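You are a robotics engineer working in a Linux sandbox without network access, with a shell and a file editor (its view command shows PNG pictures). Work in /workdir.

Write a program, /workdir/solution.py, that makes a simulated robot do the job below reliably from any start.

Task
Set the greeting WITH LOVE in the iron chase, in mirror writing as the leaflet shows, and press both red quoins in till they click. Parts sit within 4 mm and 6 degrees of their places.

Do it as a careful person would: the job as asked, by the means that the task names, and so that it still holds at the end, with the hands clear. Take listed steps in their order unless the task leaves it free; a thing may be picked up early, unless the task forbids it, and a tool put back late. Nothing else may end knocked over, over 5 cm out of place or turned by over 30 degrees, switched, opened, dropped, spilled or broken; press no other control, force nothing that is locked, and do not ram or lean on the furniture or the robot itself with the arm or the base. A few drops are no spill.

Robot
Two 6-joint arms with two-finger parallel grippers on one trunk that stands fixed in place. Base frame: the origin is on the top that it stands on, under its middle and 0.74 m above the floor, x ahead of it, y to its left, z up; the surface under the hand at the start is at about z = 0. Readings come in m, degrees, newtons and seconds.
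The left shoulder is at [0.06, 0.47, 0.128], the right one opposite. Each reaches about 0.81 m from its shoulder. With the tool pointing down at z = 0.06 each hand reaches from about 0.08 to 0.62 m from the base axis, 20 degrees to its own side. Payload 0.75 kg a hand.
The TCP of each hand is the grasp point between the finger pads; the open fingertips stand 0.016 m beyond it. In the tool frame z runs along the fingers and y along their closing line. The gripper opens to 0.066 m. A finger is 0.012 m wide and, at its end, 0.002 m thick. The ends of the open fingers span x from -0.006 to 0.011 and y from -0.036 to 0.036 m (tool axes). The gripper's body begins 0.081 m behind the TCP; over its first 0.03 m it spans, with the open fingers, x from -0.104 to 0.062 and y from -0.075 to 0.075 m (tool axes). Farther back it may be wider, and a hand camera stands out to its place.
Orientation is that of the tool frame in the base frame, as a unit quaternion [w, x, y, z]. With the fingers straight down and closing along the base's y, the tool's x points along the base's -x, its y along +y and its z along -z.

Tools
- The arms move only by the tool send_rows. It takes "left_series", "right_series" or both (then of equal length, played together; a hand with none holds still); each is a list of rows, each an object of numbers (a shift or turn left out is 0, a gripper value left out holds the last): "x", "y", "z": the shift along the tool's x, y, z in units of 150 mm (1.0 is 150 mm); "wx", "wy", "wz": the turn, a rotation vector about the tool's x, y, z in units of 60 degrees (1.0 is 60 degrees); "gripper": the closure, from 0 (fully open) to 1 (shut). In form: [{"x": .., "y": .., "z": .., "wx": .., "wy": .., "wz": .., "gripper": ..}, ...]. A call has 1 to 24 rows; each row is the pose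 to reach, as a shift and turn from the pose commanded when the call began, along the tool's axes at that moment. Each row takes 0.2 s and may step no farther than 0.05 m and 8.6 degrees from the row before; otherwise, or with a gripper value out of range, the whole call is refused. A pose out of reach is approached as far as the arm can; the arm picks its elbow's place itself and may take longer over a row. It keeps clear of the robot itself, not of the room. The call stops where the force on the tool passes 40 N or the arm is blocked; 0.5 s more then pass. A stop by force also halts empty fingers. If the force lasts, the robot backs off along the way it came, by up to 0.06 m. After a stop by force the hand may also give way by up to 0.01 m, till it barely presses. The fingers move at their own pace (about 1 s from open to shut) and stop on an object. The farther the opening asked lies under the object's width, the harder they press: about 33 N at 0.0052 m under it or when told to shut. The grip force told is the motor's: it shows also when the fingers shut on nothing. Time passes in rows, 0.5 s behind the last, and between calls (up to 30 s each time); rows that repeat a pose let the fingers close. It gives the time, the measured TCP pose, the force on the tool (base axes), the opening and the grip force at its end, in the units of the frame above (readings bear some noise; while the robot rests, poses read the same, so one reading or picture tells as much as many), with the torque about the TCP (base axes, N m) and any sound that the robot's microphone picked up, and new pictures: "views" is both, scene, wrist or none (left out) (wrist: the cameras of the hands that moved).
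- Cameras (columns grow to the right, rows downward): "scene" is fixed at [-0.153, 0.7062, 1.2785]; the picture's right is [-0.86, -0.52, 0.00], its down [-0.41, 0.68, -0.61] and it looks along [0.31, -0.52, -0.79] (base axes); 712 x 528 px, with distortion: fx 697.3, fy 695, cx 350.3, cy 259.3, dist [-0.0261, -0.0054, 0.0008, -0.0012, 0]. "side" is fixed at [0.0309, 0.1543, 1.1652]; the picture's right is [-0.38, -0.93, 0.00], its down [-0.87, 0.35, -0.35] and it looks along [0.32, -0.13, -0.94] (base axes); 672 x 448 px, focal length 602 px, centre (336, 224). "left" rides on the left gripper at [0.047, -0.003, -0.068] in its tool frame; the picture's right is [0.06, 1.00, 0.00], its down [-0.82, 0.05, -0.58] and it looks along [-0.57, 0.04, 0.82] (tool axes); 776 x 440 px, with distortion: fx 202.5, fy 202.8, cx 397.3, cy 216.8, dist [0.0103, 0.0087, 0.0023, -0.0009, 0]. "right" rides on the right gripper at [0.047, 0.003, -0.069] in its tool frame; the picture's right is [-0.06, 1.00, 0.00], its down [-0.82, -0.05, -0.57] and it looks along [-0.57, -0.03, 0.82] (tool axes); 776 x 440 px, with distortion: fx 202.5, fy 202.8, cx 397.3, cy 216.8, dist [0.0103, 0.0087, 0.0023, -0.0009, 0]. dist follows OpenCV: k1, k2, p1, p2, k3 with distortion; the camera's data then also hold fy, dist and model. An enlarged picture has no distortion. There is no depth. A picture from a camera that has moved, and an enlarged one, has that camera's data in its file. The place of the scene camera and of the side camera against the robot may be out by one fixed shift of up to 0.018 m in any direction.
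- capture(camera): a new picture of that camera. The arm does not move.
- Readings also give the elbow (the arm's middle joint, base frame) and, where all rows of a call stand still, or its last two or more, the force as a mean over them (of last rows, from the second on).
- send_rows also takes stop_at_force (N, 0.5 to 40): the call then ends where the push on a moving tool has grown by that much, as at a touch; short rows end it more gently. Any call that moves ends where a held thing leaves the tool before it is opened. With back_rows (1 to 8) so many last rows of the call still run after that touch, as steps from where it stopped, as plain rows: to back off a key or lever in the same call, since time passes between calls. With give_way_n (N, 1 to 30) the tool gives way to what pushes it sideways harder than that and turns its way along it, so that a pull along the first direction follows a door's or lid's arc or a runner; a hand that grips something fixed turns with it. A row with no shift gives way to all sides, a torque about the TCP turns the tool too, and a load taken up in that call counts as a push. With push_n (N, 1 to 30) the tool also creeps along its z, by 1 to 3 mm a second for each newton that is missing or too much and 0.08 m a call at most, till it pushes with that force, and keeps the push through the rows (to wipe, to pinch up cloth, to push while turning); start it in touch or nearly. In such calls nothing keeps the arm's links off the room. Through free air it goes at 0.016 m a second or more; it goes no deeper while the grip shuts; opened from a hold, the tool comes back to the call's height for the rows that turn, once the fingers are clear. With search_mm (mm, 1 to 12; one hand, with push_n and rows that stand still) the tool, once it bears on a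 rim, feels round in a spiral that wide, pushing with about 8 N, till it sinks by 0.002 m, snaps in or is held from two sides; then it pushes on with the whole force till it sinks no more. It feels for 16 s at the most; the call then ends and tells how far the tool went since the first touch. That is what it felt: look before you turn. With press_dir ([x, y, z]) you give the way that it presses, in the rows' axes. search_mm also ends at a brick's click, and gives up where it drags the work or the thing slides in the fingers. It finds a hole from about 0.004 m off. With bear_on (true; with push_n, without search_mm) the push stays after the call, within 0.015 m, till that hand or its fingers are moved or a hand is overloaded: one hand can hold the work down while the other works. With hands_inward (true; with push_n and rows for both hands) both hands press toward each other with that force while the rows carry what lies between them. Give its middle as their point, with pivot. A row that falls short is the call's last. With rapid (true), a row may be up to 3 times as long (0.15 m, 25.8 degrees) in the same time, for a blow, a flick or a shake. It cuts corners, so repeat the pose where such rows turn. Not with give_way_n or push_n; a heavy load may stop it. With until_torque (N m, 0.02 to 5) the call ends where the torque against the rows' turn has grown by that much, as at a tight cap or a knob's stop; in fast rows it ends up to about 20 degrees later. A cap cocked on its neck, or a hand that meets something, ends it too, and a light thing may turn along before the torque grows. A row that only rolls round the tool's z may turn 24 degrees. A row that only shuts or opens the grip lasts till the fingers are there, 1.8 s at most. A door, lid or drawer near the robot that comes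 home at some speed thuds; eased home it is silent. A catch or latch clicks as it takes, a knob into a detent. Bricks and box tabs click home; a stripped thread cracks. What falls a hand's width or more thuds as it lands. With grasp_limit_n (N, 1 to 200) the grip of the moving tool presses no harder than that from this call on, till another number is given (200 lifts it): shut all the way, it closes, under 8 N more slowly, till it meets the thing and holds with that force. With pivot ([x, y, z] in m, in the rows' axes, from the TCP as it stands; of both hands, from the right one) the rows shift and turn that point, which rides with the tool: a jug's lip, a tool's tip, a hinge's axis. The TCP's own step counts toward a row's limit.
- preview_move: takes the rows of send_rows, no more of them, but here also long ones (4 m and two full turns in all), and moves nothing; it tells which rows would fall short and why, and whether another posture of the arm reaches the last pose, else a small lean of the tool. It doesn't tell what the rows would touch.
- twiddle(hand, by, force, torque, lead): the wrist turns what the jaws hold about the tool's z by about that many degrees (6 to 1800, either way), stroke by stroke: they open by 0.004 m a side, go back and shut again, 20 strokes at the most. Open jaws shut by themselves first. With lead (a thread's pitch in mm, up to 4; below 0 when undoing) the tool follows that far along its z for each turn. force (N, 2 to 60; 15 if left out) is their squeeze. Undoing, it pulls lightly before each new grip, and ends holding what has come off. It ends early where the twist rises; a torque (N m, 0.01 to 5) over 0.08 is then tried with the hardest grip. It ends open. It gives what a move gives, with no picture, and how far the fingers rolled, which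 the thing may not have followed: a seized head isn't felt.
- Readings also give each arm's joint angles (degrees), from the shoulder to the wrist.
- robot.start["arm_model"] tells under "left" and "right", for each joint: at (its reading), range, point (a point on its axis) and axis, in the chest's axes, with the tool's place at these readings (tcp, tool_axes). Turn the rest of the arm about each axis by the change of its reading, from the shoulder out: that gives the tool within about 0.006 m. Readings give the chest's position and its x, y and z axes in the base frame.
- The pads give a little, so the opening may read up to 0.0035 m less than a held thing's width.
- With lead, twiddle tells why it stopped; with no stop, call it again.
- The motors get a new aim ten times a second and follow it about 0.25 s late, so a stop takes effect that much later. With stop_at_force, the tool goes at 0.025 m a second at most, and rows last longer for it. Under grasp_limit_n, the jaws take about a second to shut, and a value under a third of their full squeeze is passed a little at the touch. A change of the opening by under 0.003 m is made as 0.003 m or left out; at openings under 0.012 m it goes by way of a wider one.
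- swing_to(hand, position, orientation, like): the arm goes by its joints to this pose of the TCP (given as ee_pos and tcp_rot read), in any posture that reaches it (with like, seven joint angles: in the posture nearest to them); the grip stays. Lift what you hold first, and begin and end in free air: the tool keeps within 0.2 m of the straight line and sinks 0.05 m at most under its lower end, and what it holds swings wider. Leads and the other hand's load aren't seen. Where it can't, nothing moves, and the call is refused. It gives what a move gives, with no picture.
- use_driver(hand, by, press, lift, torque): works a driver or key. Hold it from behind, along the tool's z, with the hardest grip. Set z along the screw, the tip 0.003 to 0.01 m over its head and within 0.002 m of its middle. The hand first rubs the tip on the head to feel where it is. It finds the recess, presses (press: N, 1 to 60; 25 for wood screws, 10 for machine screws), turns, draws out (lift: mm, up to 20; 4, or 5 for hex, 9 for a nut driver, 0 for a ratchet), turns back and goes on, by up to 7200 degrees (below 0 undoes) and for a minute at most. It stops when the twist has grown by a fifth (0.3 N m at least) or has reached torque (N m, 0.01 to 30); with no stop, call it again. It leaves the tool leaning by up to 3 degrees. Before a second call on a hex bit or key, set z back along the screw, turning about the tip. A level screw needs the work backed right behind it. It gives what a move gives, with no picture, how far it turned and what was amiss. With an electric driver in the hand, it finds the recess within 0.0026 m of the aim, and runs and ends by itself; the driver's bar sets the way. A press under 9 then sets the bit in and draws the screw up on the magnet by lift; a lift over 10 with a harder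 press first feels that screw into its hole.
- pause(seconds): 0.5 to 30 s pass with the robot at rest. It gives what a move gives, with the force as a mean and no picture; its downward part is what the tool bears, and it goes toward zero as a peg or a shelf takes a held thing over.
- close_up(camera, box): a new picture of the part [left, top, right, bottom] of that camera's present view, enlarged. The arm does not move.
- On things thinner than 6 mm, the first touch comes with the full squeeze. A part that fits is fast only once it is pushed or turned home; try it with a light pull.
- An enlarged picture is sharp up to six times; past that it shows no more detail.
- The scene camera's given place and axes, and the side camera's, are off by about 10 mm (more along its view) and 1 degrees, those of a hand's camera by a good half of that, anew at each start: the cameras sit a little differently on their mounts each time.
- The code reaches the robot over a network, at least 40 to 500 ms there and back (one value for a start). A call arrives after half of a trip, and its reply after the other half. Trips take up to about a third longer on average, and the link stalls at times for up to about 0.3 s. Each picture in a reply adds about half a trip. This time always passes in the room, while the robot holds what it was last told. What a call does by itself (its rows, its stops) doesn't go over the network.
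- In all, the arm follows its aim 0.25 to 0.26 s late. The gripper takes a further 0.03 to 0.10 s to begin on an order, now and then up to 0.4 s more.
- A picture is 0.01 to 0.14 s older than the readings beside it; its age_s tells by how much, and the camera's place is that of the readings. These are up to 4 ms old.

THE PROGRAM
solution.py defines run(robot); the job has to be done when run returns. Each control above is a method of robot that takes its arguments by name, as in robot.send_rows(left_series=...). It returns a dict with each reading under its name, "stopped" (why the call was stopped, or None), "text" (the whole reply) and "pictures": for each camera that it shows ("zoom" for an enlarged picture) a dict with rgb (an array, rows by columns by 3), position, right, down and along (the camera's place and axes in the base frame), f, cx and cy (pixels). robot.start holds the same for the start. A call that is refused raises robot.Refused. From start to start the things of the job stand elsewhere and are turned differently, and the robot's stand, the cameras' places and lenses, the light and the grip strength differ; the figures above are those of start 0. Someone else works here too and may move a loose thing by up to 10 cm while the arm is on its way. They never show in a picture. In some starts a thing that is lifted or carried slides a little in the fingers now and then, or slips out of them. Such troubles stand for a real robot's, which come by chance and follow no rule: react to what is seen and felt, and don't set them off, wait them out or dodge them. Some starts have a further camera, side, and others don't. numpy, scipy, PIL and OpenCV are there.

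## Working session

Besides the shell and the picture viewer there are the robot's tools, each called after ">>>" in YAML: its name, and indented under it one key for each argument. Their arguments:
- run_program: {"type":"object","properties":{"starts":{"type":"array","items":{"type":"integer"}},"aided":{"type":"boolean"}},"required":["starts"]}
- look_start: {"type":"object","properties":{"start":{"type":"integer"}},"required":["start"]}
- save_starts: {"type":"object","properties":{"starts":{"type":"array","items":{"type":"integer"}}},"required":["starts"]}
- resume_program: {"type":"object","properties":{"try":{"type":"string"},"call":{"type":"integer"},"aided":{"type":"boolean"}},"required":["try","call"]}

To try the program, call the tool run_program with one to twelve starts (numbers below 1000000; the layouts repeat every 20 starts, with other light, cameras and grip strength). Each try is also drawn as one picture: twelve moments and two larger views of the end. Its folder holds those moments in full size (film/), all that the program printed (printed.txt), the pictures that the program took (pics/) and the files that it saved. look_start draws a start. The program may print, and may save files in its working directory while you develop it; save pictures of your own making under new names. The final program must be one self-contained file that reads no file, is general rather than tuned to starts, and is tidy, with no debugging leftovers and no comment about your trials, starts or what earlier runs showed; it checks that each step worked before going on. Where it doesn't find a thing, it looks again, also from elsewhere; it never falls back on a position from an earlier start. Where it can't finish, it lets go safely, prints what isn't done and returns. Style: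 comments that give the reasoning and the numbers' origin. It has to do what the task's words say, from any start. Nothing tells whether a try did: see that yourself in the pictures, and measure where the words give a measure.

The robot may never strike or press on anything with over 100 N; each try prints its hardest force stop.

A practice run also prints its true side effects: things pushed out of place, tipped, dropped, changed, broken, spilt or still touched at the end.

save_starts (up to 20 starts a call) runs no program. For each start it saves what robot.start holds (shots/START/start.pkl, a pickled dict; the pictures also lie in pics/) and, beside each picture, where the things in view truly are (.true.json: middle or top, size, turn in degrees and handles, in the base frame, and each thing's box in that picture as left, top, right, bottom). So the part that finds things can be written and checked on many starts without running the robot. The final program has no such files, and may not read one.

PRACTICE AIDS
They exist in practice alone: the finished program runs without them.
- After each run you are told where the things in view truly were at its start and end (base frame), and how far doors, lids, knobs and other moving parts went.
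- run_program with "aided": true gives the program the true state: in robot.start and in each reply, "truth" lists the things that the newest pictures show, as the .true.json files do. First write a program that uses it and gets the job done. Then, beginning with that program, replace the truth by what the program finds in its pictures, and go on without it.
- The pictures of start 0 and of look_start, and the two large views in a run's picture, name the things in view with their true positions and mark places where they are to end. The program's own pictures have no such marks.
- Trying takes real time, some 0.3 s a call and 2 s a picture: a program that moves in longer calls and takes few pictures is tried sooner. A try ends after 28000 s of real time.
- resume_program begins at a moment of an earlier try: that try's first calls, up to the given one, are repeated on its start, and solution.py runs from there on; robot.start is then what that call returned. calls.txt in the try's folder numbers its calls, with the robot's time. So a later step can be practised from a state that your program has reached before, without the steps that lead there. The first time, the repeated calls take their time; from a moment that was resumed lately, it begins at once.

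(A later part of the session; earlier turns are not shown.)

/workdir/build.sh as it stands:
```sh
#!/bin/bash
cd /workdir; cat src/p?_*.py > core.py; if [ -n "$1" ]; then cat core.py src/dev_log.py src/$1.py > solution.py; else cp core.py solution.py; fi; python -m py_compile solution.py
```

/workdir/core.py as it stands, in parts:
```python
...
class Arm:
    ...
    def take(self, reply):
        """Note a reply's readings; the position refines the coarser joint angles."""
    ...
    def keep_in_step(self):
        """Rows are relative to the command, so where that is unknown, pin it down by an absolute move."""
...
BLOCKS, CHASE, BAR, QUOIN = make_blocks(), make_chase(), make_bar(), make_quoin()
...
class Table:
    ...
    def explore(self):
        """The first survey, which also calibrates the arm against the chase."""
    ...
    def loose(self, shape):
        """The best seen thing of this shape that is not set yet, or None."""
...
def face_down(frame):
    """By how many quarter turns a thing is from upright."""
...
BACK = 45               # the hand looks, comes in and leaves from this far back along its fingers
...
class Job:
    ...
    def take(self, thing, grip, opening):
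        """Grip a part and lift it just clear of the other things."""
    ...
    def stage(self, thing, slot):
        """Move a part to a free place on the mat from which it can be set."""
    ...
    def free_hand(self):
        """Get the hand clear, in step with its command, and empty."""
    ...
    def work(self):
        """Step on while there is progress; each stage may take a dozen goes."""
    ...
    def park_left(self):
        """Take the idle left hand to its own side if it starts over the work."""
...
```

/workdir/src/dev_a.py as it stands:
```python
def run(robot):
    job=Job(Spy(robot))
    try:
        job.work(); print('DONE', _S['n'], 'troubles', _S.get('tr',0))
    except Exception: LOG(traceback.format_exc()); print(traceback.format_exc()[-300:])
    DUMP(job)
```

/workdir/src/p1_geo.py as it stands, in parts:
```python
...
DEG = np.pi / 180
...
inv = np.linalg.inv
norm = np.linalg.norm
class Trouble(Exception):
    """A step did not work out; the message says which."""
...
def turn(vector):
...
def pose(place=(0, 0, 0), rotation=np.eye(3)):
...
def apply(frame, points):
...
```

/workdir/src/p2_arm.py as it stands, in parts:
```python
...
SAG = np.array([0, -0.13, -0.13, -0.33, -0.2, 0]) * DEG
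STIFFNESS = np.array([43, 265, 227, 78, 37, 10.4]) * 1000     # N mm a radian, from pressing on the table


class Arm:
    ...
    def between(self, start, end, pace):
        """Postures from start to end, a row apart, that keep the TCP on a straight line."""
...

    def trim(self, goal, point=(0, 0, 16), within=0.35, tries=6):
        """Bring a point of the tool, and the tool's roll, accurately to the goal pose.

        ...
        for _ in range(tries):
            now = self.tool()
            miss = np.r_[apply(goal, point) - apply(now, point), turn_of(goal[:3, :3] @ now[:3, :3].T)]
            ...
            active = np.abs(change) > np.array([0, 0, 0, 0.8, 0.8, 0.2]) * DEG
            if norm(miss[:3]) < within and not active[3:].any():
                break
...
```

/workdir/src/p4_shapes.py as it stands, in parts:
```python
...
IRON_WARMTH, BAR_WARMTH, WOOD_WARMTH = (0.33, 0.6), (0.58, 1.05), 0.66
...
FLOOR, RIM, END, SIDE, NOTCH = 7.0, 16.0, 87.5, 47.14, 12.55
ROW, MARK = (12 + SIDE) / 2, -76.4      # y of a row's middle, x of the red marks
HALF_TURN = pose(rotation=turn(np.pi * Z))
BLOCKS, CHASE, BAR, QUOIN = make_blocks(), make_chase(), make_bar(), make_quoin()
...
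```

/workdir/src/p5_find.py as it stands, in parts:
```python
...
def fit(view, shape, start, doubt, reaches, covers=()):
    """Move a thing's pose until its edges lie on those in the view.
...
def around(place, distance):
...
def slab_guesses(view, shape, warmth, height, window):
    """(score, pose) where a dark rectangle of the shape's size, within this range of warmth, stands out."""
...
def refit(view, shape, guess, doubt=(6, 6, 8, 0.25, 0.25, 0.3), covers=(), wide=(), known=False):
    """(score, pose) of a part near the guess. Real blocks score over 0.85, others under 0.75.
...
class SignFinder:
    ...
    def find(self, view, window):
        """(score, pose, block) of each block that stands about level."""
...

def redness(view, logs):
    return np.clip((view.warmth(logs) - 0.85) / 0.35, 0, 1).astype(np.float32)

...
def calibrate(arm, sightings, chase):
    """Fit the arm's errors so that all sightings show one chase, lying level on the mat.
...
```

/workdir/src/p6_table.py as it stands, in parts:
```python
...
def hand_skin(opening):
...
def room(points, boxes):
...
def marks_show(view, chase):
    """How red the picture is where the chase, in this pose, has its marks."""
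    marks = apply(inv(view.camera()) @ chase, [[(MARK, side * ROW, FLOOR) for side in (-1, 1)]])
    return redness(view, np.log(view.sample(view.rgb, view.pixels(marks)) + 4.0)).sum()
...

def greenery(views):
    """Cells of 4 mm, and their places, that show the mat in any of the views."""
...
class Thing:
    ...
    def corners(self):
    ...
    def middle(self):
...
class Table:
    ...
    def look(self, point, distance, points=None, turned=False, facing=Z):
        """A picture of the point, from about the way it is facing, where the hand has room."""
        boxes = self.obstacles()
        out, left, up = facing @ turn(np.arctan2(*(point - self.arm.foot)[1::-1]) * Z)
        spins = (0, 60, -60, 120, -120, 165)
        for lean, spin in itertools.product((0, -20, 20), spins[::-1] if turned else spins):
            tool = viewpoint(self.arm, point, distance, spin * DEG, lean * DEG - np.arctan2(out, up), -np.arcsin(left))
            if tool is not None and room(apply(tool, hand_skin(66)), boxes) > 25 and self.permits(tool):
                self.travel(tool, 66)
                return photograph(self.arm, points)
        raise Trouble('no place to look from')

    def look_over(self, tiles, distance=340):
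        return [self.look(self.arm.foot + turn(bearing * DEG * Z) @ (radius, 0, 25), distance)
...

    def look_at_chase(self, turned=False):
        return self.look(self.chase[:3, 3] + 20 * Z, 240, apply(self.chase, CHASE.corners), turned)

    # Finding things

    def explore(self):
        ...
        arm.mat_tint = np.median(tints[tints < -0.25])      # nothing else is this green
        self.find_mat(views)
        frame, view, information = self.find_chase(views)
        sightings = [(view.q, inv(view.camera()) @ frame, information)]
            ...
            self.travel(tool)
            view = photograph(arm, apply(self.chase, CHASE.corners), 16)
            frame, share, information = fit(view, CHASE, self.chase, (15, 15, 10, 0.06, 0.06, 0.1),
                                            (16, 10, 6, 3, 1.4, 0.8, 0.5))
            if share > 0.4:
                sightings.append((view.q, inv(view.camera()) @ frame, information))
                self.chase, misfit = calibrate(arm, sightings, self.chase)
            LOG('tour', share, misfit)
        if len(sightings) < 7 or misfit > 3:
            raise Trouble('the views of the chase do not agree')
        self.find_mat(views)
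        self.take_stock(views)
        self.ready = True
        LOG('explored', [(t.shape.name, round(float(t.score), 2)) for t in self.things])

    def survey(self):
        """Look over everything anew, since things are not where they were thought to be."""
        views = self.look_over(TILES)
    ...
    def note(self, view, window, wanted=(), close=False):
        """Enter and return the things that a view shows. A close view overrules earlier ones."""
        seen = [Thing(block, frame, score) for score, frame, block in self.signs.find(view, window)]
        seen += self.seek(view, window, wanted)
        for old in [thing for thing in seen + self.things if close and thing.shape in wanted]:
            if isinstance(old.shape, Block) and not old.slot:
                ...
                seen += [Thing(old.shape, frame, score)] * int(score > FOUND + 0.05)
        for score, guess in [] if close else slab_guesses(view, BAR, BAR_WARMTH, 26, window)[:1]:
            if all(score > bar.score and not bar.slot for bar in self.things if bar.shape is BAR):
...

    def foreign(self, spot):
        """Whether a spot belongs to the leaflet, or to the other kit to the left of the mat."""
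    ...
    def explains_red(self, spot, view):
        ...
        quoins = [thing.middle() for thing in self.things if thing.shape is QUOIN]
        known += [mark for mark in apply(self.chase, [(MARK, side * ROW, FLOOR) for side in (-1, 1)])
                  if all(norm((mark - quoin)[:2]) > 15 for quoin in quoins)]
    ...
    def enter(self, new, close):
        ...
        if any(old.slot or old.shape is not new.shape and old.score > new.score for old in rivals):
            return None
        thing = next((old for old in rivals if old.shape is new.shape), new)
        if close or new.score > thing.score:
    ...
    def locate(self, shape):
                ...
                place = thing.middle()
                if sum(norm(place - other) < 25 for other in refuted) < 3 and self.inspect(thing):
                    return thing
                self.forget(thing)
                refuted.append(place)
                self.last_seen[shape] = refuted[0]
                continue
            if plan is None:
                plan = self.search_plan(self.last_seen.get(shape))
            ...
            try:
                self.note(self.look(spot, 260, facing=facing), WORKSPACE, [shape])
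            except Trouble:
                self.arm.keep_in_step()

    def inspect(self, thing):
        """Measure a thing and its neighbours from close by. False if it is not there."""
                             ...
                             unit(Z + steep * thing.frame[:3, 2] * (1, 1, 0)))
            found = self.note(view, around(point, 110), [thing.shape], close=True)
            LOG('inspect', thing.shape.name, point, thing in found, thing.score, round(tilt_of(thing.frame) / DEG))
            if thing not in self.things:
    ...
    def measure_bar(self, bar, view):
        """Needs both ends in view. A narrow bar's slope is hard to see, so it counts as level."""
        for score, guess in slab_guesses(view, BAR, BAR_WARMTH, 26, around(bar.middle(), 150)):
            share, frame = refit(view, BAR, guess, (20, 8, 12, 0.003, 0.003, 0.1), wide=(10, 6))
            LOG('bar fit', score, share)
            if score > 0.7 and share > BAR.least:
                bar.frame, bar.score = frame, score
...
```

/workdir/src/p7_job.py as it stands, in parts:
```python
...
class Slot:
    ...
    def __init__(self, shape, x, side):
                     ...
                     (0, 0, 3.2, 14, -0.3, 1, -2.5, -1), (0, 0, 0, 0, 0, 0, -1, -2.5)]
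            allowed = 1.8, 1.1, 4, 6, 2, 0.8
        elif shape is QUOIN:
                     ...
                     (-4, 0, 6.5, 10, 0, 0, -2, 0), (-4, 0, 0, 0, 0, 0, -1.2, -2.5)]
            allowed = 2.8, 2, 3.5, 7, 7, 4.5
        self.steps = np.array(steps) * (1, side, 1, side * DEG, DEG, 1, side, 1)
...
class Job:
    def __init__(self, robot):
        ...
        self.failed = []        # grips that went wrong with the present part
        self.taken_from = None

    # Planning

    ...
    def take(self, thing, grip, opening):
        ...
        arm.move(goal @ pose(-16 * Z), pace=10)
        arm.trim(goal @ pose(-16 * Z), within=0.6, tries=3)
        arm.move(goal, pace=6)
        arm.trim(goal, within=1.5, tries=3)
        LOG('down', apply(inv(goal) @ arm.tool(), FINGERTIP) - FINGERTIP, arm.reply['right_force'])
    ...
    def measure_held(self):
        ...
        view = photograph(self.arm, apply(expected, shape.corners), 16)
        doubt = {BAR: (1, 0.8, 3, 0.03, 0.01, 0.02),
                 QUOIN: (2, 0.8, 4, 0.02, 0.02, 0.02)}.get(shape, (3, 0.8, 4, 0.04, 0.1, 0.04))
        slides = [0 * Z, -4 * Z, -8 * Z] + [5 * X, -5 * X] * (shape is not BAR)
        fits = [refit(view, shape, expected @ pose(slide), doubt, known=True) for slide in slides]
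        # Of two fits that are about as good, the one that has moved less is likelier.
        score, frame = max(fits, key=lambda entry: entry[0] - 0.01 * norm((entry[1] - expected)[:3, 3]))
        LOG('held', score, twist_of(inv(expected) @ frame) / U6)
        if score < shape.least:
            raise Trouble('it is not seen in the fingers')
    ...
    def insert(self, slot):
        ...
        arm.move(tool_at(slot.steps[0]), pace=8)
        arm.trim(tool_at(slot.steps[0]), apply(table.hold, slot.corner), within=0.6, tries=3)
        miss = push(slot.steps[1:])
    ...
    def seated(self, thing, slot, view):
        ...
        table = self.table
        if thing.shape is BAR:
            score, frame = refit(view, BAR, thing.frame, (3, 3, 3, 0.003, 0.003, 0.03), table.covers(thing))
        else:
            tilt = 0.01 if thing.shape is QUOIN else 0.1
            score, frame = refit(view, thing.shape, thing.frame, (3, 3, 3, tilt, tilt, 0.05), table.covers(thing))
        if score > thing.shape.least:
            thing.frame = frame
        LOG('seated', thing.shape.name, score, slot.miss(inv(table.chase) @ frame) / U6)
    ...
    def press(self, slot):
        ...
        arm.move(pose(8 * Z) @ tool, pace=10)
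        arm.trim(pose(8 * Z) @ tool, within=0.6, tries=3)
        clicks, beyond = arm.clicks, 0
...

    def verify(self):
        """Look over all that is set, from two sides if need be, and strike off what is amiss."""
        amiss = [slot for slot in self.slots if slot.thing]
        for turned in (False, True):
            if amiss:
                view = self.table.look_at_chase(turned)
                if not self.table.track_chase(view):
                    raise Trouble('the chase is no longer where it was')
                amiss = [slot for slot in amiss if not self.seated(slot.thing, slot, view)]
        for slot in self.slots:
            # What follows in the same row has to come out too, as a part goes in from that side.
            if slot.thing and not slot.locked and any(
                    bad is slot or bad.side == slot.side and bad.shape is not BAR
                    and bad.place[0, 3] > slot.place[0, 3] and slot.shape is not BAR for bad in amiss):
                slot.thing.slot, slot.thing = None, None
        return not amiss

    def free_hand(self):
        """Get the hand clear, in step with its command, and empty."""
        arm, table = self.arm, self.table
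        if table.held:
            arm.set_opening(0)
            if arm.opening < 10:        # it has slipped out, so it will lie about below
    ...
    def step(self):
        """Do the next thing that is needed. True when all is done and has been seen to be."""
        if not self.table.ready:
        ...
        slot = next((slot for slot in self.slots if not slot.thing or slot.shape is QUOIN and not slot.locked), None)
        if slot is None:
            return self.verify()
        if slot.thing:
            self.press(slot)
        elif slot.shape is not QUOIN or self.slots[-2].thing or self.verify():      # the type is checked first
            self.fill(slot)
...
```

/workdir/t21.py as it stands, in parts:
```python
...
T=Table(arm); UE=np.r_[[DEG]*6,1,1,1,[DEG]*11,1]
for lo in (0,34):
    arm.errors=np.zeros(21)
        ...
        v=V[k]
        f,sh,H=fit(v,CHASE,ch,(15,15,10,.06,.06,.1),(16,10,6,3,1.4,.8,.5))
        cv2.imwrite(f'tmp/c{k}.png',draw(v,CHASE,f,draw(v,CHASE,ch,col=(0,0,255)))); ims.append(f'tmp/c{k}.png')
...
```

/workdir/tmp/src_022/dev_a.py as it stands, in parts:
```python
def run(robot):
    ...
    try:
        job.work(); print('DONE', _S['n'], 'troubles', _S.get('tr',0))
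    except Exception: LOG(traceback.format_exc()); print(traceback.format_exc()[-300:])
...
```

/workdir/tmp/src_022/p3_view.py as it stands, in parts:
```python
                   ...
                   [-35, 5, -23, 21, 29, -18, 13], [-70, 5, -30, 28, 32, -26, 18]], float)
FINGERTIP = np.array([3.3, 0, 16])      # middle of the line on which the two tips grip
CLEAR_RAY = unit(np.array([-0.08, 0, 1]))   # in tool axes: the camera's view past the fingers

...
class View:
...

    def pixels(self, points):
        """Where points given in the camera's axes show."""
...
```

```bash
cd /workdir && cp -r src tmp/src_025 && python - <<'E'
from sub import *
# --- trim
between('p2_arm.py','    def trim(','            now = self.tool()','''    def trim(self, goal, within, point=FINGERTIP):
        """Bring a point of the tool, and the tool's roll, accurately to the goal pose.

        The two middle wrist joints slip in jumps of 0.4 degrees (1.4 mm at the tips), so
        they stay put unless they are far out, and the other four make up for them.
        Any correction may overshoot, so the tolerance widens from one to the next.
        """
        for tolerance in within * np.array([1, 1, 1.3, 2, 2.5]):
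''')
sub('p2_arm.py','if norm(miss[:3]) < within and not active[3:].any():','if norm(miss[:3]) < tolerance and (tolerance > 1.5 * within or not active[3:].any()):')
sub('p3_view.py','FINGERTIP = np.array([3.3, 0, 16])      # middle of the line on which the two tips grip\n','')
sub('p1_geo.py',"STIFFNESS = np","FINGERTIP = np.array([3.3, 0, 16])      # in tool axes: middle of the line on which the tips grip\nSTIFFNESS = np") if 'STIFFNESS' in open('src/p1_geo.py').read() else sub('p2_arm.py',"from pressing on the table\n","from pressing on the table\nFINGERTIP = np.array([3.3, 0, 16])      # in tool axes: middle of the line on which the tips grip\n")
sub('p7_job.py','arm.trim(goal @ pose(-16 * Z), within=0.6, tries=3)','arm.trim(goal @ pose(-16 * Z), 0.6)')
sub('p7_job.py','arm.trim(goal, within=1.5, tries=3)','arm.trim(goal, 1.3)')
sub('p7_job.py','arm.trim(tool_at(slot.steps[0]), apply(table.hold, slot.corner), within=0.6, tries=3)','arm.trim(tool_at(slot.steps[0]), 0.6, apply(table.hold, slot.corner))')
sub('p7_job.py','arm.trim(pose(8 * Z) @ tool, within=0.6, tries=3)','arm.trim(pose(8 * Z) @ tool, 0.6)')
# --- colour at points
sub('p3_view.py','''    def pixels(self, points):''','''    def warmth_at(self, points):
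        """The warmth at points of the base frame; not a number where they are out of sight."""
        pixels = self.pixels(apply(inv(self.camera()), [points]))
        warmth = self.warmth(np.log(self.sample(self.rgb, pixels) + 4.0))
        return np.where(self.sample(self.clear(), pixels) > 0, warmth, np.nan)[0]

    def pixels(self, points):''')
sub('p5_find.py','''def redness(view, logs):
    return np.clip((view.warmth(logs) - 0.85) / 0.35, 0, 1).astype(np.float32)''','''def redness(warmth):
    return np.clip((warmth - 0.85) / 0.35, 0, 1).astype(np.float32)''')
sub('p5_find.py','redness(view, logs)','redness(view.warmth(logs))',2)
between('p6_table.py','''    marks = apply(inv(view.camera()) @ chase''','def greenery','''    return np.nansum(redness(view.warmth_at(apply(chase, MARKS))))


def shows_mat(view, thing):
    """Whether the view has bare mat where most of the thing should be."""
    return (np.abs(view.warmth_at((thing.corners() + thing.middle()) / 2)) < 0.17).mean() > 0.7


''')
sub('p6_table.py','apply(self.chase, [(MARK, side * ROW, FLOOR) for side in (-1, 1)])','apply(self.chase, MARKS)')
sub('p4_shapes.py',"ROW, MARK = (12 + SIDE) / 2, -76.4      # y of a row's middle, x of the red marks","ROW = (12 + SIDE) / 2       # y of a row's middle\nMARKS = [(-76.4, side * ROW, FLOOR) for side in (-1, 1)]     # the red patches for the quoins")
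# --- tour
between('p6_table.py','            view = photograph(arm, apply(self.chase, CHASE.corners), 16)',"        self.find_mat(views)\n        self.take_stock",'''            view = photograph(arm, apply(self.chase, CHASE.corners), 16)
            # Until the wrist's errors are known, the chase may show 20 mm from where it is expected.
            fits = [fit(view, CHASE, self.chase @ pose(14 * shift), (15, 15, 10, 0.06, 0.06, 0.1),
                        (16, 10, 6, 3, 1.4, 0.8, 0.5)) for shift in (0 * X, X, -X, Y, -Y)]
            frame, share, information = max(fits, key=lambda entry: entry[1])
            if share > 0.55:
                sightings.append((view.q, inv(view.camera()) @ frame, information))
                self.chase, misfit = calibrate(arm, sightings, self.chase)
            LOG('tour', share, misfit)
        while misfit > 1.6 and len(sightings) > 7:      # leave out the view that agrees least
            sightings = min((sightings[:k] + sightings[k + 1:] for k in range(len(sightings))),
                            key=lambda rest: calibrate(arm, rest, self.chase)[1])
            self.chase, misfit = calibrate(arm, sightings, self.chase)
        if len(sightings) < 7 or misfit > 2.5:
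            raise Trouble('the views of the chase do not agree')
''')
# --- looking
between('p6_table.py','        out, left, up = facing @',"        raise Trouble('no place",'''        spins = (0, 60, -60, 120, -120, 165)
        for way, lean, spin in itertools.product((facing, Z), (0, -20, 20), spins[::-1] if turned else spins):
            out, left, up = way @ turn(np.arctan2(*(point - self.arm.foot)[1::-1]) * Z)
            tool = viewpoint(self.arm, point, distance, spin * DEG, lean * DEG - np.arctan2(out, up), -np.arcsin(left))
            if tool is not None and room(apply(tool, hand_skin(66)), boxes) > 25 and self.permits(tool):
                self.travel(tool, 66)
                return photograph(self.arm, points)
''')
between('p6_table.py','    def look_at_chase','    # Finding things','''    def look_at_chase(self, turned=False, part=0 * X):
        """A picture of the chase, aimed at a part of it."""
        return self.look(apply(self.chase, part + 20 * Z), 240, apply(self.chase, CHASE.corners), turned)

''')
sub('p6_table.py','''        seen = [Thing(block, frame, score) for score, frame, block in self.signs.find(view, window)]
''','''        seen = [Thing(block, frame, score) for score, frame, block in self.signs.find(view, window)
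                if not self.foreign(frame[:3, 3] + 22 * Z)]
''')
sub('p6_table.py','''        for score, guess in [] if close else slab_guesses(view, BAR, BAR_WARMTH, 26, window)[:1]:''','''        for score, guess in [] if close else self.bar_guesses(view, window)[:1]:''')
sub('p6_table.py','''    def foreign(self, spot):''','''    def bar_guesses(self, view, window):
        return [(score, guess) for score, guess in slab_guesses(view, BAR, BAR_WARMTH, 26, window)
                if not self.foreign(apply(guess, BAR.size * Z))]

    def foreign(self, spot):''')
sub('p6_table.py','in slab_guesses(view, BAR, BAR_WARMTH, 26, around(bar.middle(), 150)):','in self.bar_guesses(view, around(bar.middle(), 150)):')
sub('p6_table.py','''            if score > 0.7 and share > BAR.least:''','''            # A shaded strip of the table may look like it, but not of its size at a likely height.
            if score > 0.7 and share > BAR.least and -4 < frame[2, 3] - self.ground(frame[:3, 3]) < 25:''')
sub('p6_table.py','''                if sum(norm(place - other) < 25 for other in refuted) < 3 and self.inspect(thing):
                    return thing
                self.forget(thing)
                refuted.append(place)
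                self.last_seen[shape] = refuted[0]
                continue
''','''                if sum(norm(place - other) < 25 for other in refuted) < 3 and self.inspect(thing):
                    return thing
                self.forget(thing)
                refuted.append(place)
                self.last_seen[shape] = refuted[0]
                continue
''')
between('p6_table.py',"            try:\n                self.note(self.look(spot, 260","    def inspect",'''            view = self.look(spot, 260, facing=facing)
            if view:
                self.note(view, WORKSPACE, [shape])

''')
sub('p6_table.py',"        raise Trouble('no place to look from')\n","        return None\n")
sub('p6_table.py','"""A picture of the point, from about the way it is facing, where the hand has room."""','"""A picture of the point, if possible from the way it is facing; None if the hand has no room."""')
between('p6_table.py','    def look_over','    def look_at_chase','''    def look_over(self, tiles):
        views = [self.look(self.arm.foot + turn(bearing * DEG * Z) @ (radius, 0, 25), 340) for radius, bearing in tiles]
        return [view for view in views if view]

''')
sub('p6_table.py','''        return self.look(apply(self.chase, part + 20 * Z), 240, apply(self.chase, CHASE.corners), turned)
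''','''        view = self.look(apply(self.chase, part + 20 * Z), 240, apply(self.chase, CHASE.corners), turned)
        if not view:
            raise Trouble('the chase is out of reach')
        return view
''')
sub('p6_table.py','''            found = self.note(view, around(point, 110), [thing.shape], close=True)
''','''            if not view:
                return False
            found = self.note(view, around(point, 110), [thing.shape], close=True)
''')
# --- held
between('p7_job.py','        doubt = {BAR: (1, 0.8, 3','        # Of two fits','''        doubt = {BAR: (1, 0.8, 3, 0.03, 0.01, 0.02),
                 QUOIN: (3, 0.8, 5, 0.02, 0.02, 0.02)}.get(shape, (3, 0.8, 4, 0.04, 0.1, 0.04))
        wide = (5,) * (shape is QUOIN)
        if shape is QUOIN:      # only its ends tell how far off it is, so the pads' mask must not cover them
            view.opening += 14
        slides = [0 * Z, -4 * Z, -8 * Z] + [5 * X, -5 * X] * (shape is not BAR)
        fits = [refit(view, shape, expected @ pose(slide), doubt, wide=wide, known=True) for slide in slides]
''')
between('p7_job.py',"        if thing.shape is BAR:\n            score, frame = refit(view, BAR, thing.frame, (3, 3, 3","        if score > thing.shape.least:\n            thing.frame",'''        if thing.shape is BAR:
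            # Between the rows hardly an edge of it shows, but it has nowhere to go: its colour will do.
            line = apply(table.chase @ slot.place, np.linspace(-80, 80, 17)[:, None] * X + BAR.size * Z)
            return (view.warmth_at(line) > 0.55).mean() > 0.5
        tilt = 0.01 if thing.shape is QUOIN else 0.1
        score, frame = refit(view, thing.shape, thing.frame, (3, 3, 3, tilt, tilt, 0.05), table.covers(thing))
''')
between('p7_job.py','    def verify','    def free_hand','''    def verify(self):
        """Look over all that is set, up to four times, and return the slots that are amiss.

        These are struck off to be set anew, unless a quoin has locked them in.
        """
        amiss = [slot for slot in self.slots if slot.thing]
        for look in range(4):
            if amiss:
                view = self.table.look_at_chase(look % 2, amiss[0].place[:3, 3] * (look > 0))
                if not self.table.track_chase(view):
                    raise Trouble('the chase is no longer where it was')
                amiss = [slot for slot in amiss if not self.seated(slot.thing, slot, view)]
        locked = [slot.side for slot in self.slots if slot.locked]
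        for bad in amiss:
            # What follows in the same row has to come out too, as a part goes in from that side.
            row = [slot for slot in self.slots[self.slots.index(bad):] if slot.side == bad.side]
            for slot in [bad] if bad.shape is BAR else row:
                if slot.thing and slot.side not in locked:
                    slot.thing.slot, slot.thing = None, None
        return amiss

''')
sub('p7_job.py','''        if slot is None:
            return self.verify()
''','''        if slot is None:
            self.amiss = self.verify()
            return True
''')
sub('p7_job.py','or self.verify():      # the type is checked first','or not self.verify():      # the type is checked first')
sub('p7_job.py','"""Do the next thing that is needed. True when all is done and has been seen to be."""','"""Do the next thing that is needed. True once there is nothing more to do."""')
sub('p7_job.py',"        self.taken_from = None\n","        self.taken_from = None\n        self.amiss = []         # slots whose parts the last look did not find in place\n")
sub('p7_job.py','allowed = 2.8, 2, 3.5, 7, 7, 4.5','allowed = 2.8, 2, 4, 7, 7, 4.5')
sub('p7_job.py','allowed = 1.8, 1.1, 4, 6, 2, 0.8','allowed = 2, 1.4, 4, 6, 2, 1')
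E
grep -n "FINGERTIP =" src/*.py; ./build.sh dev_a; sed -i 's/f,sh,H=fit(v,CHASE,ch,(15,15,10,.06,.06,.1),(16,10,6,3,1.4,.8,.5))/f,sh,H=max([fit(v,CHASE,ch@pose(14*s),(15,15,10,.06,.06,.1),(16,10,6,3,1.4,.8,.5)) for s in (0*X,X,-X,Y,-Y)],key=lambda e:e[1])/; s/for lo in (0,34)/for lo in (0,17)/' t21.py; python t21.py | cut -c1-120
```

```text
src/p2_arm.py:10:FINGERTIP = np.array([3.3, 0, 16])      # in tool axes: middle of the line on which the tips grip
0.10519966703914761 [ 333.98 -209.75    9.      0.      0.    -85.2 ] [ 0.    0.22  0.27 -0.78  0.36  0.    0.01 -0.41  
33 0.85 0.39 [12.14 12.66  1.18 -0.38  0.16 -0.08] [-0.57 -0.65 -1.04  0.02  0.49 -0.  ]
37 0.93 0.39 [ 2.37 -0.29  0.69  0.17 -0.15  0.1 ] [-0.6   0.04 -0.45  0.15  0.07  0.05]
41 0.88 0.47 [-1.42 -2.45  1.31 -0.42  0.38  0.29] [-0.92  0.39 -0.69 -0.06  0.41  0.03]
45 0.8 0.54 [-0.96  0.41  0.72 -0.03  0.09 -0.13] [-0.65  0.78 -0.25 -0.11  0.63 -0.14]
49 0.99 0.58 [ 0.35 -0.56  0.06  0.13 -0.11  0.07] [-0.29 -0.15 -0.43  0.06  0.09  0.1 ]
53 0.86 0.64 [-0.45  0.06  1.02  0.03  0.05 -0.09] [-0.84  0.12  0.33 -0.08  0.27  0.06]
57 0.87 0.67 [ 0.58  0.86  0.66  0.3  -0.1  -0.07] [-0.44  0.08  0.32  0.35  0.33 -0.11]
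61 0.98 0.66 [-0.24 -0.36 -0.11 -0.22  0.01 -0.1 ] [-0.84 -0.48 -0.37 -0.27  0.25 -0.07]
65 0.88 0.67 [ 0.51  0.34  0.08  0.11 -0.23 -0.21] [-0.4  -0.06 -0.17 -0.04 -0.1  -0.14]
69 0.88 0.66 [ 0.13  0.11 -0.37 -0.07 -0.05  0.03] [-0.6   0.27 -0.72 -0.06  0.11  0.01]
0.10294799187135889 [ 334.58 -209.99    9.      0.      0.    -85.15] [ 0.    0.21  0.26 -0.89  0.29  0.    0.01 -0.4   
102 0.92 0.43 [12.4  13.83  1.41 -0.64  0.47  0.07] [-0.54 -0.02 -1.04 -0.4   0.83  0.21]
106 0.94 0.47 [ 2.18 -1.62  0.56  0.19 -0.32 -0.13] [-0.48 -0.04 -0.64  0.13  0.04  0.04]
110 0.87 0.5 [-0.28 -0.23  1.11 -0.3  -0.02  0.22] [ 0.02  0.61 -0.89 -0.01  0.27  0.13]
114 0.78 0.56 [-0.36  0.48  0.6   0.06  0.13 -0.32] [-0.33  0.46 -0.37 -0.28  0.79 -0.25]
118 0.99 0.57 [-0.43 -0.09  0.27  0.16 -0.08 -0.08] [-0.8   0.12 -0.48  0.01  0.14  0.02]
122 0.89 0.63 [-0.13  0.56  1.04  0.21 -0.   -0.04] [-1.03 -0.12  0.15 -0.08  0.3   0.07]
126 0.87 0.63 [ 0.17  0.47  0.62  0.28 -0.24 -0.05] [-0.45  0.08  0.2   0.38  0.4  -0.07]
130 0.97 0.62 [-0.04 -0.25  0.05 -0.13 -0.13 -0.04] [-0.75 -0.38 -0.35 -0.2   0.27  0.03]
134 0.89 0.66 [ 0.43  0.6   0.01  0.24 -0.09 -0.26] [-0.74 -0.12 -0.52  0.04  0.06 -0.16]
138 0.77 0.74 [-0.53 -0.17  0.44 -0.38 -0.59  0.27] [-0.77 -0.   -0.22 -0.37 -0.32  0.31]
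```

```bash
cd /workdir && cat > src/dev_c.py <<'E'
def topple(job,thing,axis,quarters):
    """make the job believe it lies turned, so that righting it turns it over"""
    slot=next(s for s in job.slots if s.shape is thing.shape)
    job.table.inspect(thing)
    m=pose(thing.shape.middle); thing.frame=thing.frame@m@pose(rotation=turn(axis*np.pi))@inv(m)
    def aim(thing,grip,opening):
        job.table.travel(thing.frame@grip.tool@pose(-BACK*Z),opening); return thing.frame@grip.tool
    job.aim=aim
    goal=2-quarters
    for k in range(4):
        if face_down(thing.frame)<=goal: break
        job.stage(thing,slot); LOG('toppled',thing.shape.name,face_down(thing.frame)); TRUTH(job,thing)
    photograph(job.arm,thing.corners(),14); LOG('photo')
    del job.aim
def run(robot):
    robot=Spy(robot); job=Job(robot); job.park_left(); job.arm.keep_in_step(); job.table.explore()
    T=job.table
    for thing,axis,q in ((T.loose(QUOIN),Y,2),(T.loose(BLOCKS['T']),Y,2),(T.loose(BLOCKS['V']),Y,1)):
        try: topple(job,thing,axis,q)
        except Exception: LOG('TOPPLE FAILED',traceback.format_exc()); job.free_hand()
    LOG('=========== fresh job')
    arm=job.arm; job=Job(robot); job.arm.take(arm.reply); job.arm.command=arm.command; job.park_left=lambda:0
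    try:
        job.work(); print('DONE', _S['n'], 'troubles', _S.get('tr',0), [s.shape.name for s in job.amiss])
    except Exception: LOG(traceback.format_exc()); print(traceback.format_exc()[-300:])
    DUMP(job)
E
sed -i "s/_S.get('tr',0))/_S.get('tr',0), [s.shape.name for s in job.amiss])/" src/dev_a.py; ./build.sh dev_c
```

```text
(no output)
```

>>> run_program:
  starts: [2,9]
  aided: true

```text
start 2: the program ran to its end; ended at 2248 s after 1845 calls; force stops 12, the hardest at 44 N; side effects: chase quoin1 is still touched; picture: runs/026_start2/film.png
truly, at the start (base frame, m): iron chase middle [0.35, -0.217, 0.017], turned -90.0 degrees; wooden spacing bar middle [0.485, -0.217, 0.023], turned -90.0 degrees; letter o block middle [0.307, -0.076, 0.021], turned -55.0 degrees; letter t block middle [0.258, -0.142, 0.021], turned -81.0 degrees; heart block middle [0.368, 0.082, 0.016], turned 98.0 degrees; letter w block middle [0.535, -0.22, 0.021], turned -161.0 degrees; letter e block middle [0.223, -0.033, 0.021], turned 180.0 degrees; letter v block middle [0.25, -0.334, 0.021], turned 18.0 degrees; letter h block middle [0.187, -0.188, 0.017], turned 99.0 degrees; letter l block middle [0.295, -0.394, 0.021], turned -144.0 degrees; hexagon block middle [0.435, -0.486, 0.021], turned 172.0 degrees; letter i block middle [0.586, -0.479, 0.012], turned 169.0 degrees; red spring quoin middle [0.478, -0.403, 0.019], turned -80.0 degrees; red spring quoin middle [0.527, -0.479, 0.019], turned -13.0 degrees; brown spacer strip middle [0.455, 0.387, 0.021], turned -90.0 degrees; teal front cover middle [0.428, 0.582, 0.024], turned -90.0 degrees
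truly, at the end (base frame, m): iron chase middle [0.349, -0.219, 0.017], turned -90.0 degrees; wooden spacing bar middle [0.349, -0.219, 0.022], turned 90.0 degrees; letter o block middle [0.32, -0.234, 0.028], turned -90.0 degrees; letter t block middle [0.378, -0.235, 0.028], turned -90.0 degrees; heart block middle [0.32, -0.291, 0.028], turned -90.0 degrees; letter w block middle [0.378, -0.286, 0.028], turned -90.0 degrees; letter e block middle [0.319, -0.169, 0.028], turned -90.0 degrees; letter v block middle [0.32, -0.199, 0.028], turned -90.0 degrees; letter h block middle [0.378, -0.205, 0.028], turned 90.0 degrees; letter l block middle [0.32, -0.264, 0.028], turned -90.0 degrees; hexagon block middle [0.378, -0.173, 0.028], turned -90.0 degrees; letter i block middle [0.378, -0.258, 0.028], turned -90.0 degrees; red spring quoin middle [0.478, -0.404, 0.019], turned -80.0 degrees; red spring quoin middle [0.378, -0.144, 0.026], turned -90.0 degrees; green project board middle [0.379, -0.218, 0.009], turned -90.0 degrees; letter n block middle [0.491, -0.058, 0.021], turned -95.0 degrees
Traceback (most recent call last):
  File "solution.py", line 2063, in run
    job.work(); print('DONE', _S['n'], 'troubles', _S.get('tr',0), [s.shape.name for s in job.amiss])
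    ~~~~~~~~^^
  File "solution.py", line 1992, in work
    raise Trouble('no headway')
<run_path>.Trouble: no headway

start 9: the program ran to its end; ended at 859 s after 794 calls; force stops 0; side effects: type t is still touched; picture: runs/026_start9/film.png
truly, at the start (base frame, m): iron chase middle [0.35, -0.217, 0.017], turned -90.0 degrees; wooden spacing bar middle [0.485, -0.217, 0.023], turned -90.0 degrees; letter o block middle [0.459, 0.046, 0.021], turned -3.0 degrees; letter t block middle [0.23, -0.218, 0.021], turned 97.0 degrees; heart block middle [0.519, 0.004, 0.021], turned -34.0 degrees; letter w block middle [0.202, -0.115, 0.021], turned -13.0 degrees; letter e block middle [0.192, -0.003, 0.018], turned 145.0 degrees; letter v block middle [0.23, -0.271, 0.021], turned 96.0 degrees; letter h block middle [0.34, -0.428, 0.021], turned 100.0 degrees; letter l block middle [0.105, -0.218, 0.012], turned -2.0 degrees; hexagon block middle [0.208, -0.447, 0.021], turned 21.0 degrees; letter i block middle [0.486, -0.39, 0.021], turned -114.0 degrees; red spring quoin middle [0.258, -0.384, 0.019], turned 64.0 degrees; red spring quoin middle [0.539, -0.319, 0.019], turned -141.0 degrees; brown spacer strip middle [0.455, 0.387, 0.021], turned -90.0 degrees; teal back cover middle [0.35, 0.387, 0.037], turned -90.0 degrees
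truly, at the end (base frame, m): iron chase middle [0.35, -0.217, 0.017], turned -90.0 degrees; wooden spacing bar middle [0.35, -0.217, 0.022], turned -90.0 degrees; letter o block middle [0.459, 0.046, 0.021], turned -3.0 degrees; letter t block middle [0.282, -0.068, 0.073], turned -141.0 degrees; heart block middle [0.519, 0.004, 0.021], turned -34.0 degrees; letter w block middle [0.379, -0.284, 0.028], turned -90.0 degrees; letter e block middle [0.191, -0.003, 0.018], turned 146.0 degrees; letter v block middle [0.407, -0.368, 0.026], turned -1.0 degrees; letter h block middle [0.34, -0.428, 0.021], turned 100.0 degrees; letter l block middle [0.105, -0.218, 0.012], turned -2.0 degrees; hexagon block middle [0.208, -0.447, 0.021], turned 21.0 degrees; letter i block middle [0.379, -0.256, 0.028], turned 90.0 degrees; red spring quoin middle [0.258, -0.384, 0.019], turned 64.0 degrees; red spring quoin middle [0.411, -0.434, 0.019], turned 180.0 degrees; letter k block middle [0.27, 0.018, 0.021], turned -85.0 degrees; green project board middle [0.38, -0.217, 0.009], turned -90.0 degrees
Traceback (most recent call last):
  File "solution.py", line 2063, in run
    job.work(); print('DONE', _S['n'], 'troubles', _S.get('tr',0), [s.shape.name for s in job.amiss])
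    ~~~~~~~~^^
  File "solution.py", line 1992, in work
    raise Trouble('no headway')
<run_path>.Trouble: no headway
```

```bash
cd /workdir && grep -v -E "preview|tour|press |seated|\] (down|chase|slid|in) " runs/026_start9/log.txt | cut -c1-170 | awk 'NR<=100'
```

```text
[69] explored [('V', 0.97), ('L', 0.98), ('quoin', 0.62), ('W', 0.98), ('T', 0.98), ('K', 0.98), ('O', 0.98), ('heart', 0.98), ('N', 0.96), ('bar', 0.89), ('I', 0.98), ('
[73] inspect quoin [ 546.73 -312.82   19.4 ] True 0.97 0
[105]    truth in chase [102. 189.  10.] yaw -51.0 tilt 0 mine [102.61 188.7   11.64] -51 180 chase [0.35, -0.217, 0.017] -90.0
[113] gripped 20.9 22.0 [-0.44  0.49 -1.04  0.   -0.07  0.23]
[126] toppled quoin 1
[126]    truth in chase [151.  65.  17.] yaw 269.0 tilt 90 mine [153.28  64.52  17.71] 269 90 chase [0.35, -0.217, 0.017] -90.0
[158]    truth in chase [151.  65.  17.] yaw 269.0 tilt 90 mine [153.28  64.52  17.71] 269 90 chase [0.35, -0.217, 0.017] -90.0
[167] gripped 20.9 22.0 [ 0.33 -0.31 -0.72  0.13 -0.18 -0.21]
[180] toppled quoin 0
[180]    truth in chase [216.  61.  10.] yaw 270.0 tilt 180 mine [216.9   60.72   9.33] -91 0 chase [0.35, -0.217, 0.017] -90.0
[181] photo
[186] inspect T [ 237.08 -215.02   19.54] True 0.99 1
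[217]    truth in chase [   1. -120.   12.] yaw 187.0 tilt 0 mine [   0.1  -119.69   12.4 ] 7 179 chase [0.35, -0.217, 0.017] -90.0
[222] gripped 27.9 29.0 [ 0.06 -0.68 -0.47  0.04  0.02  0.1 ]
[236] toppled T 1
[236]    truth in chase [ -53. -104.   17.] yaw 118.0 tilt 90 mine [ -53.62 -103.94   17.59] -61 90 chase [0.35, -0.217, 0.017] -90.0
[269]    truth in chase [ -53. -104.   17.] yaw 118.0 tilt 90 mine [ -53.62 -103.94   17.59] -61 90 chase [0.35, -0.217, 0.017] -90.0
[279] gripped 27.9 29.0 [ 0.72  0.53  0.5   0.23 -0.14 -0.31]
[293] toppled T 0
[293]    truth in chase [-150.  -81.   12.] yaw 119.0 tilt 180 mine [-149.95  -80.66   12.7 ] -61 0 chase [0.35, -0.217, 0.017] -90.0
[294] photo
[298] inspect V [ 238.21 -267.42   21.03] True 0.98 2
[330]    truth in chase [  54. -120.   12.] yaw 186.0 tilt 0 mine [  53.33 -120.28   12.98] 6 178 chase [0.35, -0.217, 0.017] -90.0
[341] gripped 31.9 33.0 [ 0.92  1.27  1.72 -0.28  0.55  0.11]
[355] toppled V 1
[355]    truth in chase [151.  57.  17.] yaw 89.0 tilt 90 mine [151.23  56.39  18.5 ] -91 90 chase [0.35, -0.217, 0.017] -90.0
[356] photo
[356] =========== fresh job
[426] explored [('L', 0.98), ('quoin', 0.6), ('W', 0.97), ('K', 0.98), ('O', 0.98), ('heart', 0.99), ('bar', 0.88), ('N', 0.96), ('I', 0.97), ('H', 0.98), ('F', 0.98), ('
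[431] inspect bar [ 491.  -212.    20.5] False 0.88 0
[431] bar fit 0.93 0.83
[435] take bar [0. 1. 0.] 0 [0.  0.  4.5] 38.0 0.94 [ 0.09  0.44 -0.57  0.04 -0.01 -0.16]
[436]    truth in chase [  0. 135.  14.] yaw 0.0 tilt 0 mine [  0.51 134.33  13.5 ] 180 0 chase [0.35, -0.217, 0.017] -90.0
[442] gripped 22.9 24.0 [-0.59 -0.57 -0.27  0.08  0.02 -0.09]
[449] held 0.95 [ 0.    0.06  0.   -0.02 -0.09  0.23]
[449]    truth in chase [-2. -2. 46.] yaw 0.0 tilt 13 mine [-1.66 -1.52 45.79] 0 14 chase [0.35, -0.217, 0.017] -90.0
[463] bar fit 0.97 0.85
[463] bar [ 0.76 -0.2   0.92 -0.09  0.06  0.01]
[463]    truth in chase [ 0.  0. 13.] yaw 0.0 tilt 0 mine [ 0.75 -0.21 13.42] 180 0 chase [0.35, -0.217, 0.017] -90.0
[467] inspect W [ 208.23 -110.21   19.64] True 0.97 2
[471] take W [0. 1. 0.] 0 [ 0.  0. 14.] 48.0 0.95 [ 0.33 -1.86 -0.22 -1.99 -0.43 -0.  ]
[472]    truth in chase [-102. -148.   12.] yaw 77.0 tilt 0 mine [-101.79 -147.15   12.59] 77 0 chase [0.35, -0.217, 0.017] -90.0
[479] gripped 32.9 34.0 [-0.18 -0.12 -0.23  0.11 -0.01  0.11]
[486] held 0.89 [-0.14 -0.08  0.29 -0.08 -0.21  0.21]
[486]    truth in chase [62. 29. 56.] yaw 0.0 tilt 10 mine [62.86 29.31 56.67] 0 10 chase [0.35, -0.217, 0.017] -90.0
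[497]    truth in chase [67. 29. 19.] yaw 0.0 tilt 0 mine [67.49 29.11 18.7 ] 0 1 chase [0.35, -0.217, 0.017] -90.0
[501] inspect I [ 494.82 -384.69   19.65] True 0.98 4
[505] take I [0. 1. 0.] 0 [ 0.  0. 14.] 48.0 0.96 [-2.02  0.39 -0.76 -0.29  3.74  0.05]
[506]    truth in chase [173. 136.  12.] yaw -24.0 tilt 0 mine [173.75 135.28  10.59] -24 0 chase [0.35, -0.217, 0.017] -90.0
[512] gripped 32.9 34.0 [-0.21  1.1   0.53  0.12 -0.03  0.03]
[520] held 0.88 [-0.17 -0.02 -0.44  0.18 -0.45  0.34]
[520]    truth in chase [37. 31. 57.] yaw 180.0 tilt 10 mine [36.67 31.47 56.75] 0 10 chase [0.35, -0.217, 0.017] -90.0
[532]    truth in chase [39. 29. 19.] yaw 180.0 tilt 0 mine [38.23 28.89 18.95] 0 1 chase [0.35, -0.217, 0.017] -90.0
[552] inspect T [275.25 -63.32  20.63] True 0.5 179
[586] take T [-1.  0.  0.] 150 [ 0.   0.  11.5] 43.0 0.52 [ 0.01 -0.84 -0.19 -0.64  0.68 -0.43]
[586] TROUBLE it is no longer as it was seen
[594] inspect T [274.9  -63.18  21.05] False 0.5 179
[598] inspect T [357.65 -36.09  19.88] True 0.5 179
[632] take T [-0. -1.  0.] 135 [ 0.   0.  11.5] 48.0 0.99 [ 1.4  -0.86 -0.67  0.31  0.79 -0.25]
[633]    truth in chase [-176.    1.   12.] yaw 169.0 tilt 180 mine [-178.09    1.69   12.57] 170 180 chase [0.35, -0.217, 0.017] -90.0
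[641] gripped 32.9 34.0 [ 0.18  0.3  -0.09  0.02 -0.   -0.13]
[659] inspect T [288.18 -65.25  22.46] True 0.49 90
[693] take T [0. 1. 0.] 45 [ 0.   0.  11.5] 48.0 0.32 [-0.    0.17 -0.84  0.13  0.93 -0.01]
[693] TROUBLE it is no longer as it was seen
[738] inspect T [288.01 -64.83  23.14] True 0.84 90
[771] take T [0. 1. 0.] 60 [ 0.   0.  11.5] 48.0 0.88 [ 1.5  -0.27  0.41  0.71 -1.33  0.64]
[772]    truth in chase [-148.  -67.   15.] yaw 97.0 tilt 90 mine [-147.97  -67.16   14.51] 77 88 chase [0.35, -0.217, 0.017] -90.0
[775] gripped 33.0 34.0 [ 0.48 -0.93 -0.35 -0.2   0.02 -0.04]
[778] TROUBLE no free way
[780] TROUBLE no free way
[782] TROUBLE no free way
[784] TROUBLE no free way
[786] TROUBLE no free way
[788] TROUBLE no free way
[790] TROUBLE no free way
[792] TROUBLE no free way
[794] TROUBLE no free way
[794] Traceback (most recent call last):
  File "solution.py", line 2063, in run
    job.work(); print('DONE', _S['n'], 'troubles', _S.get('tr',0), [s.shape.name for s in job.amiss])
    ~~~~~~~~^^
  File "solution.py", line 1992, in work
    raise Trouble('no headway')
<run_path>.Trouble: no headway
```

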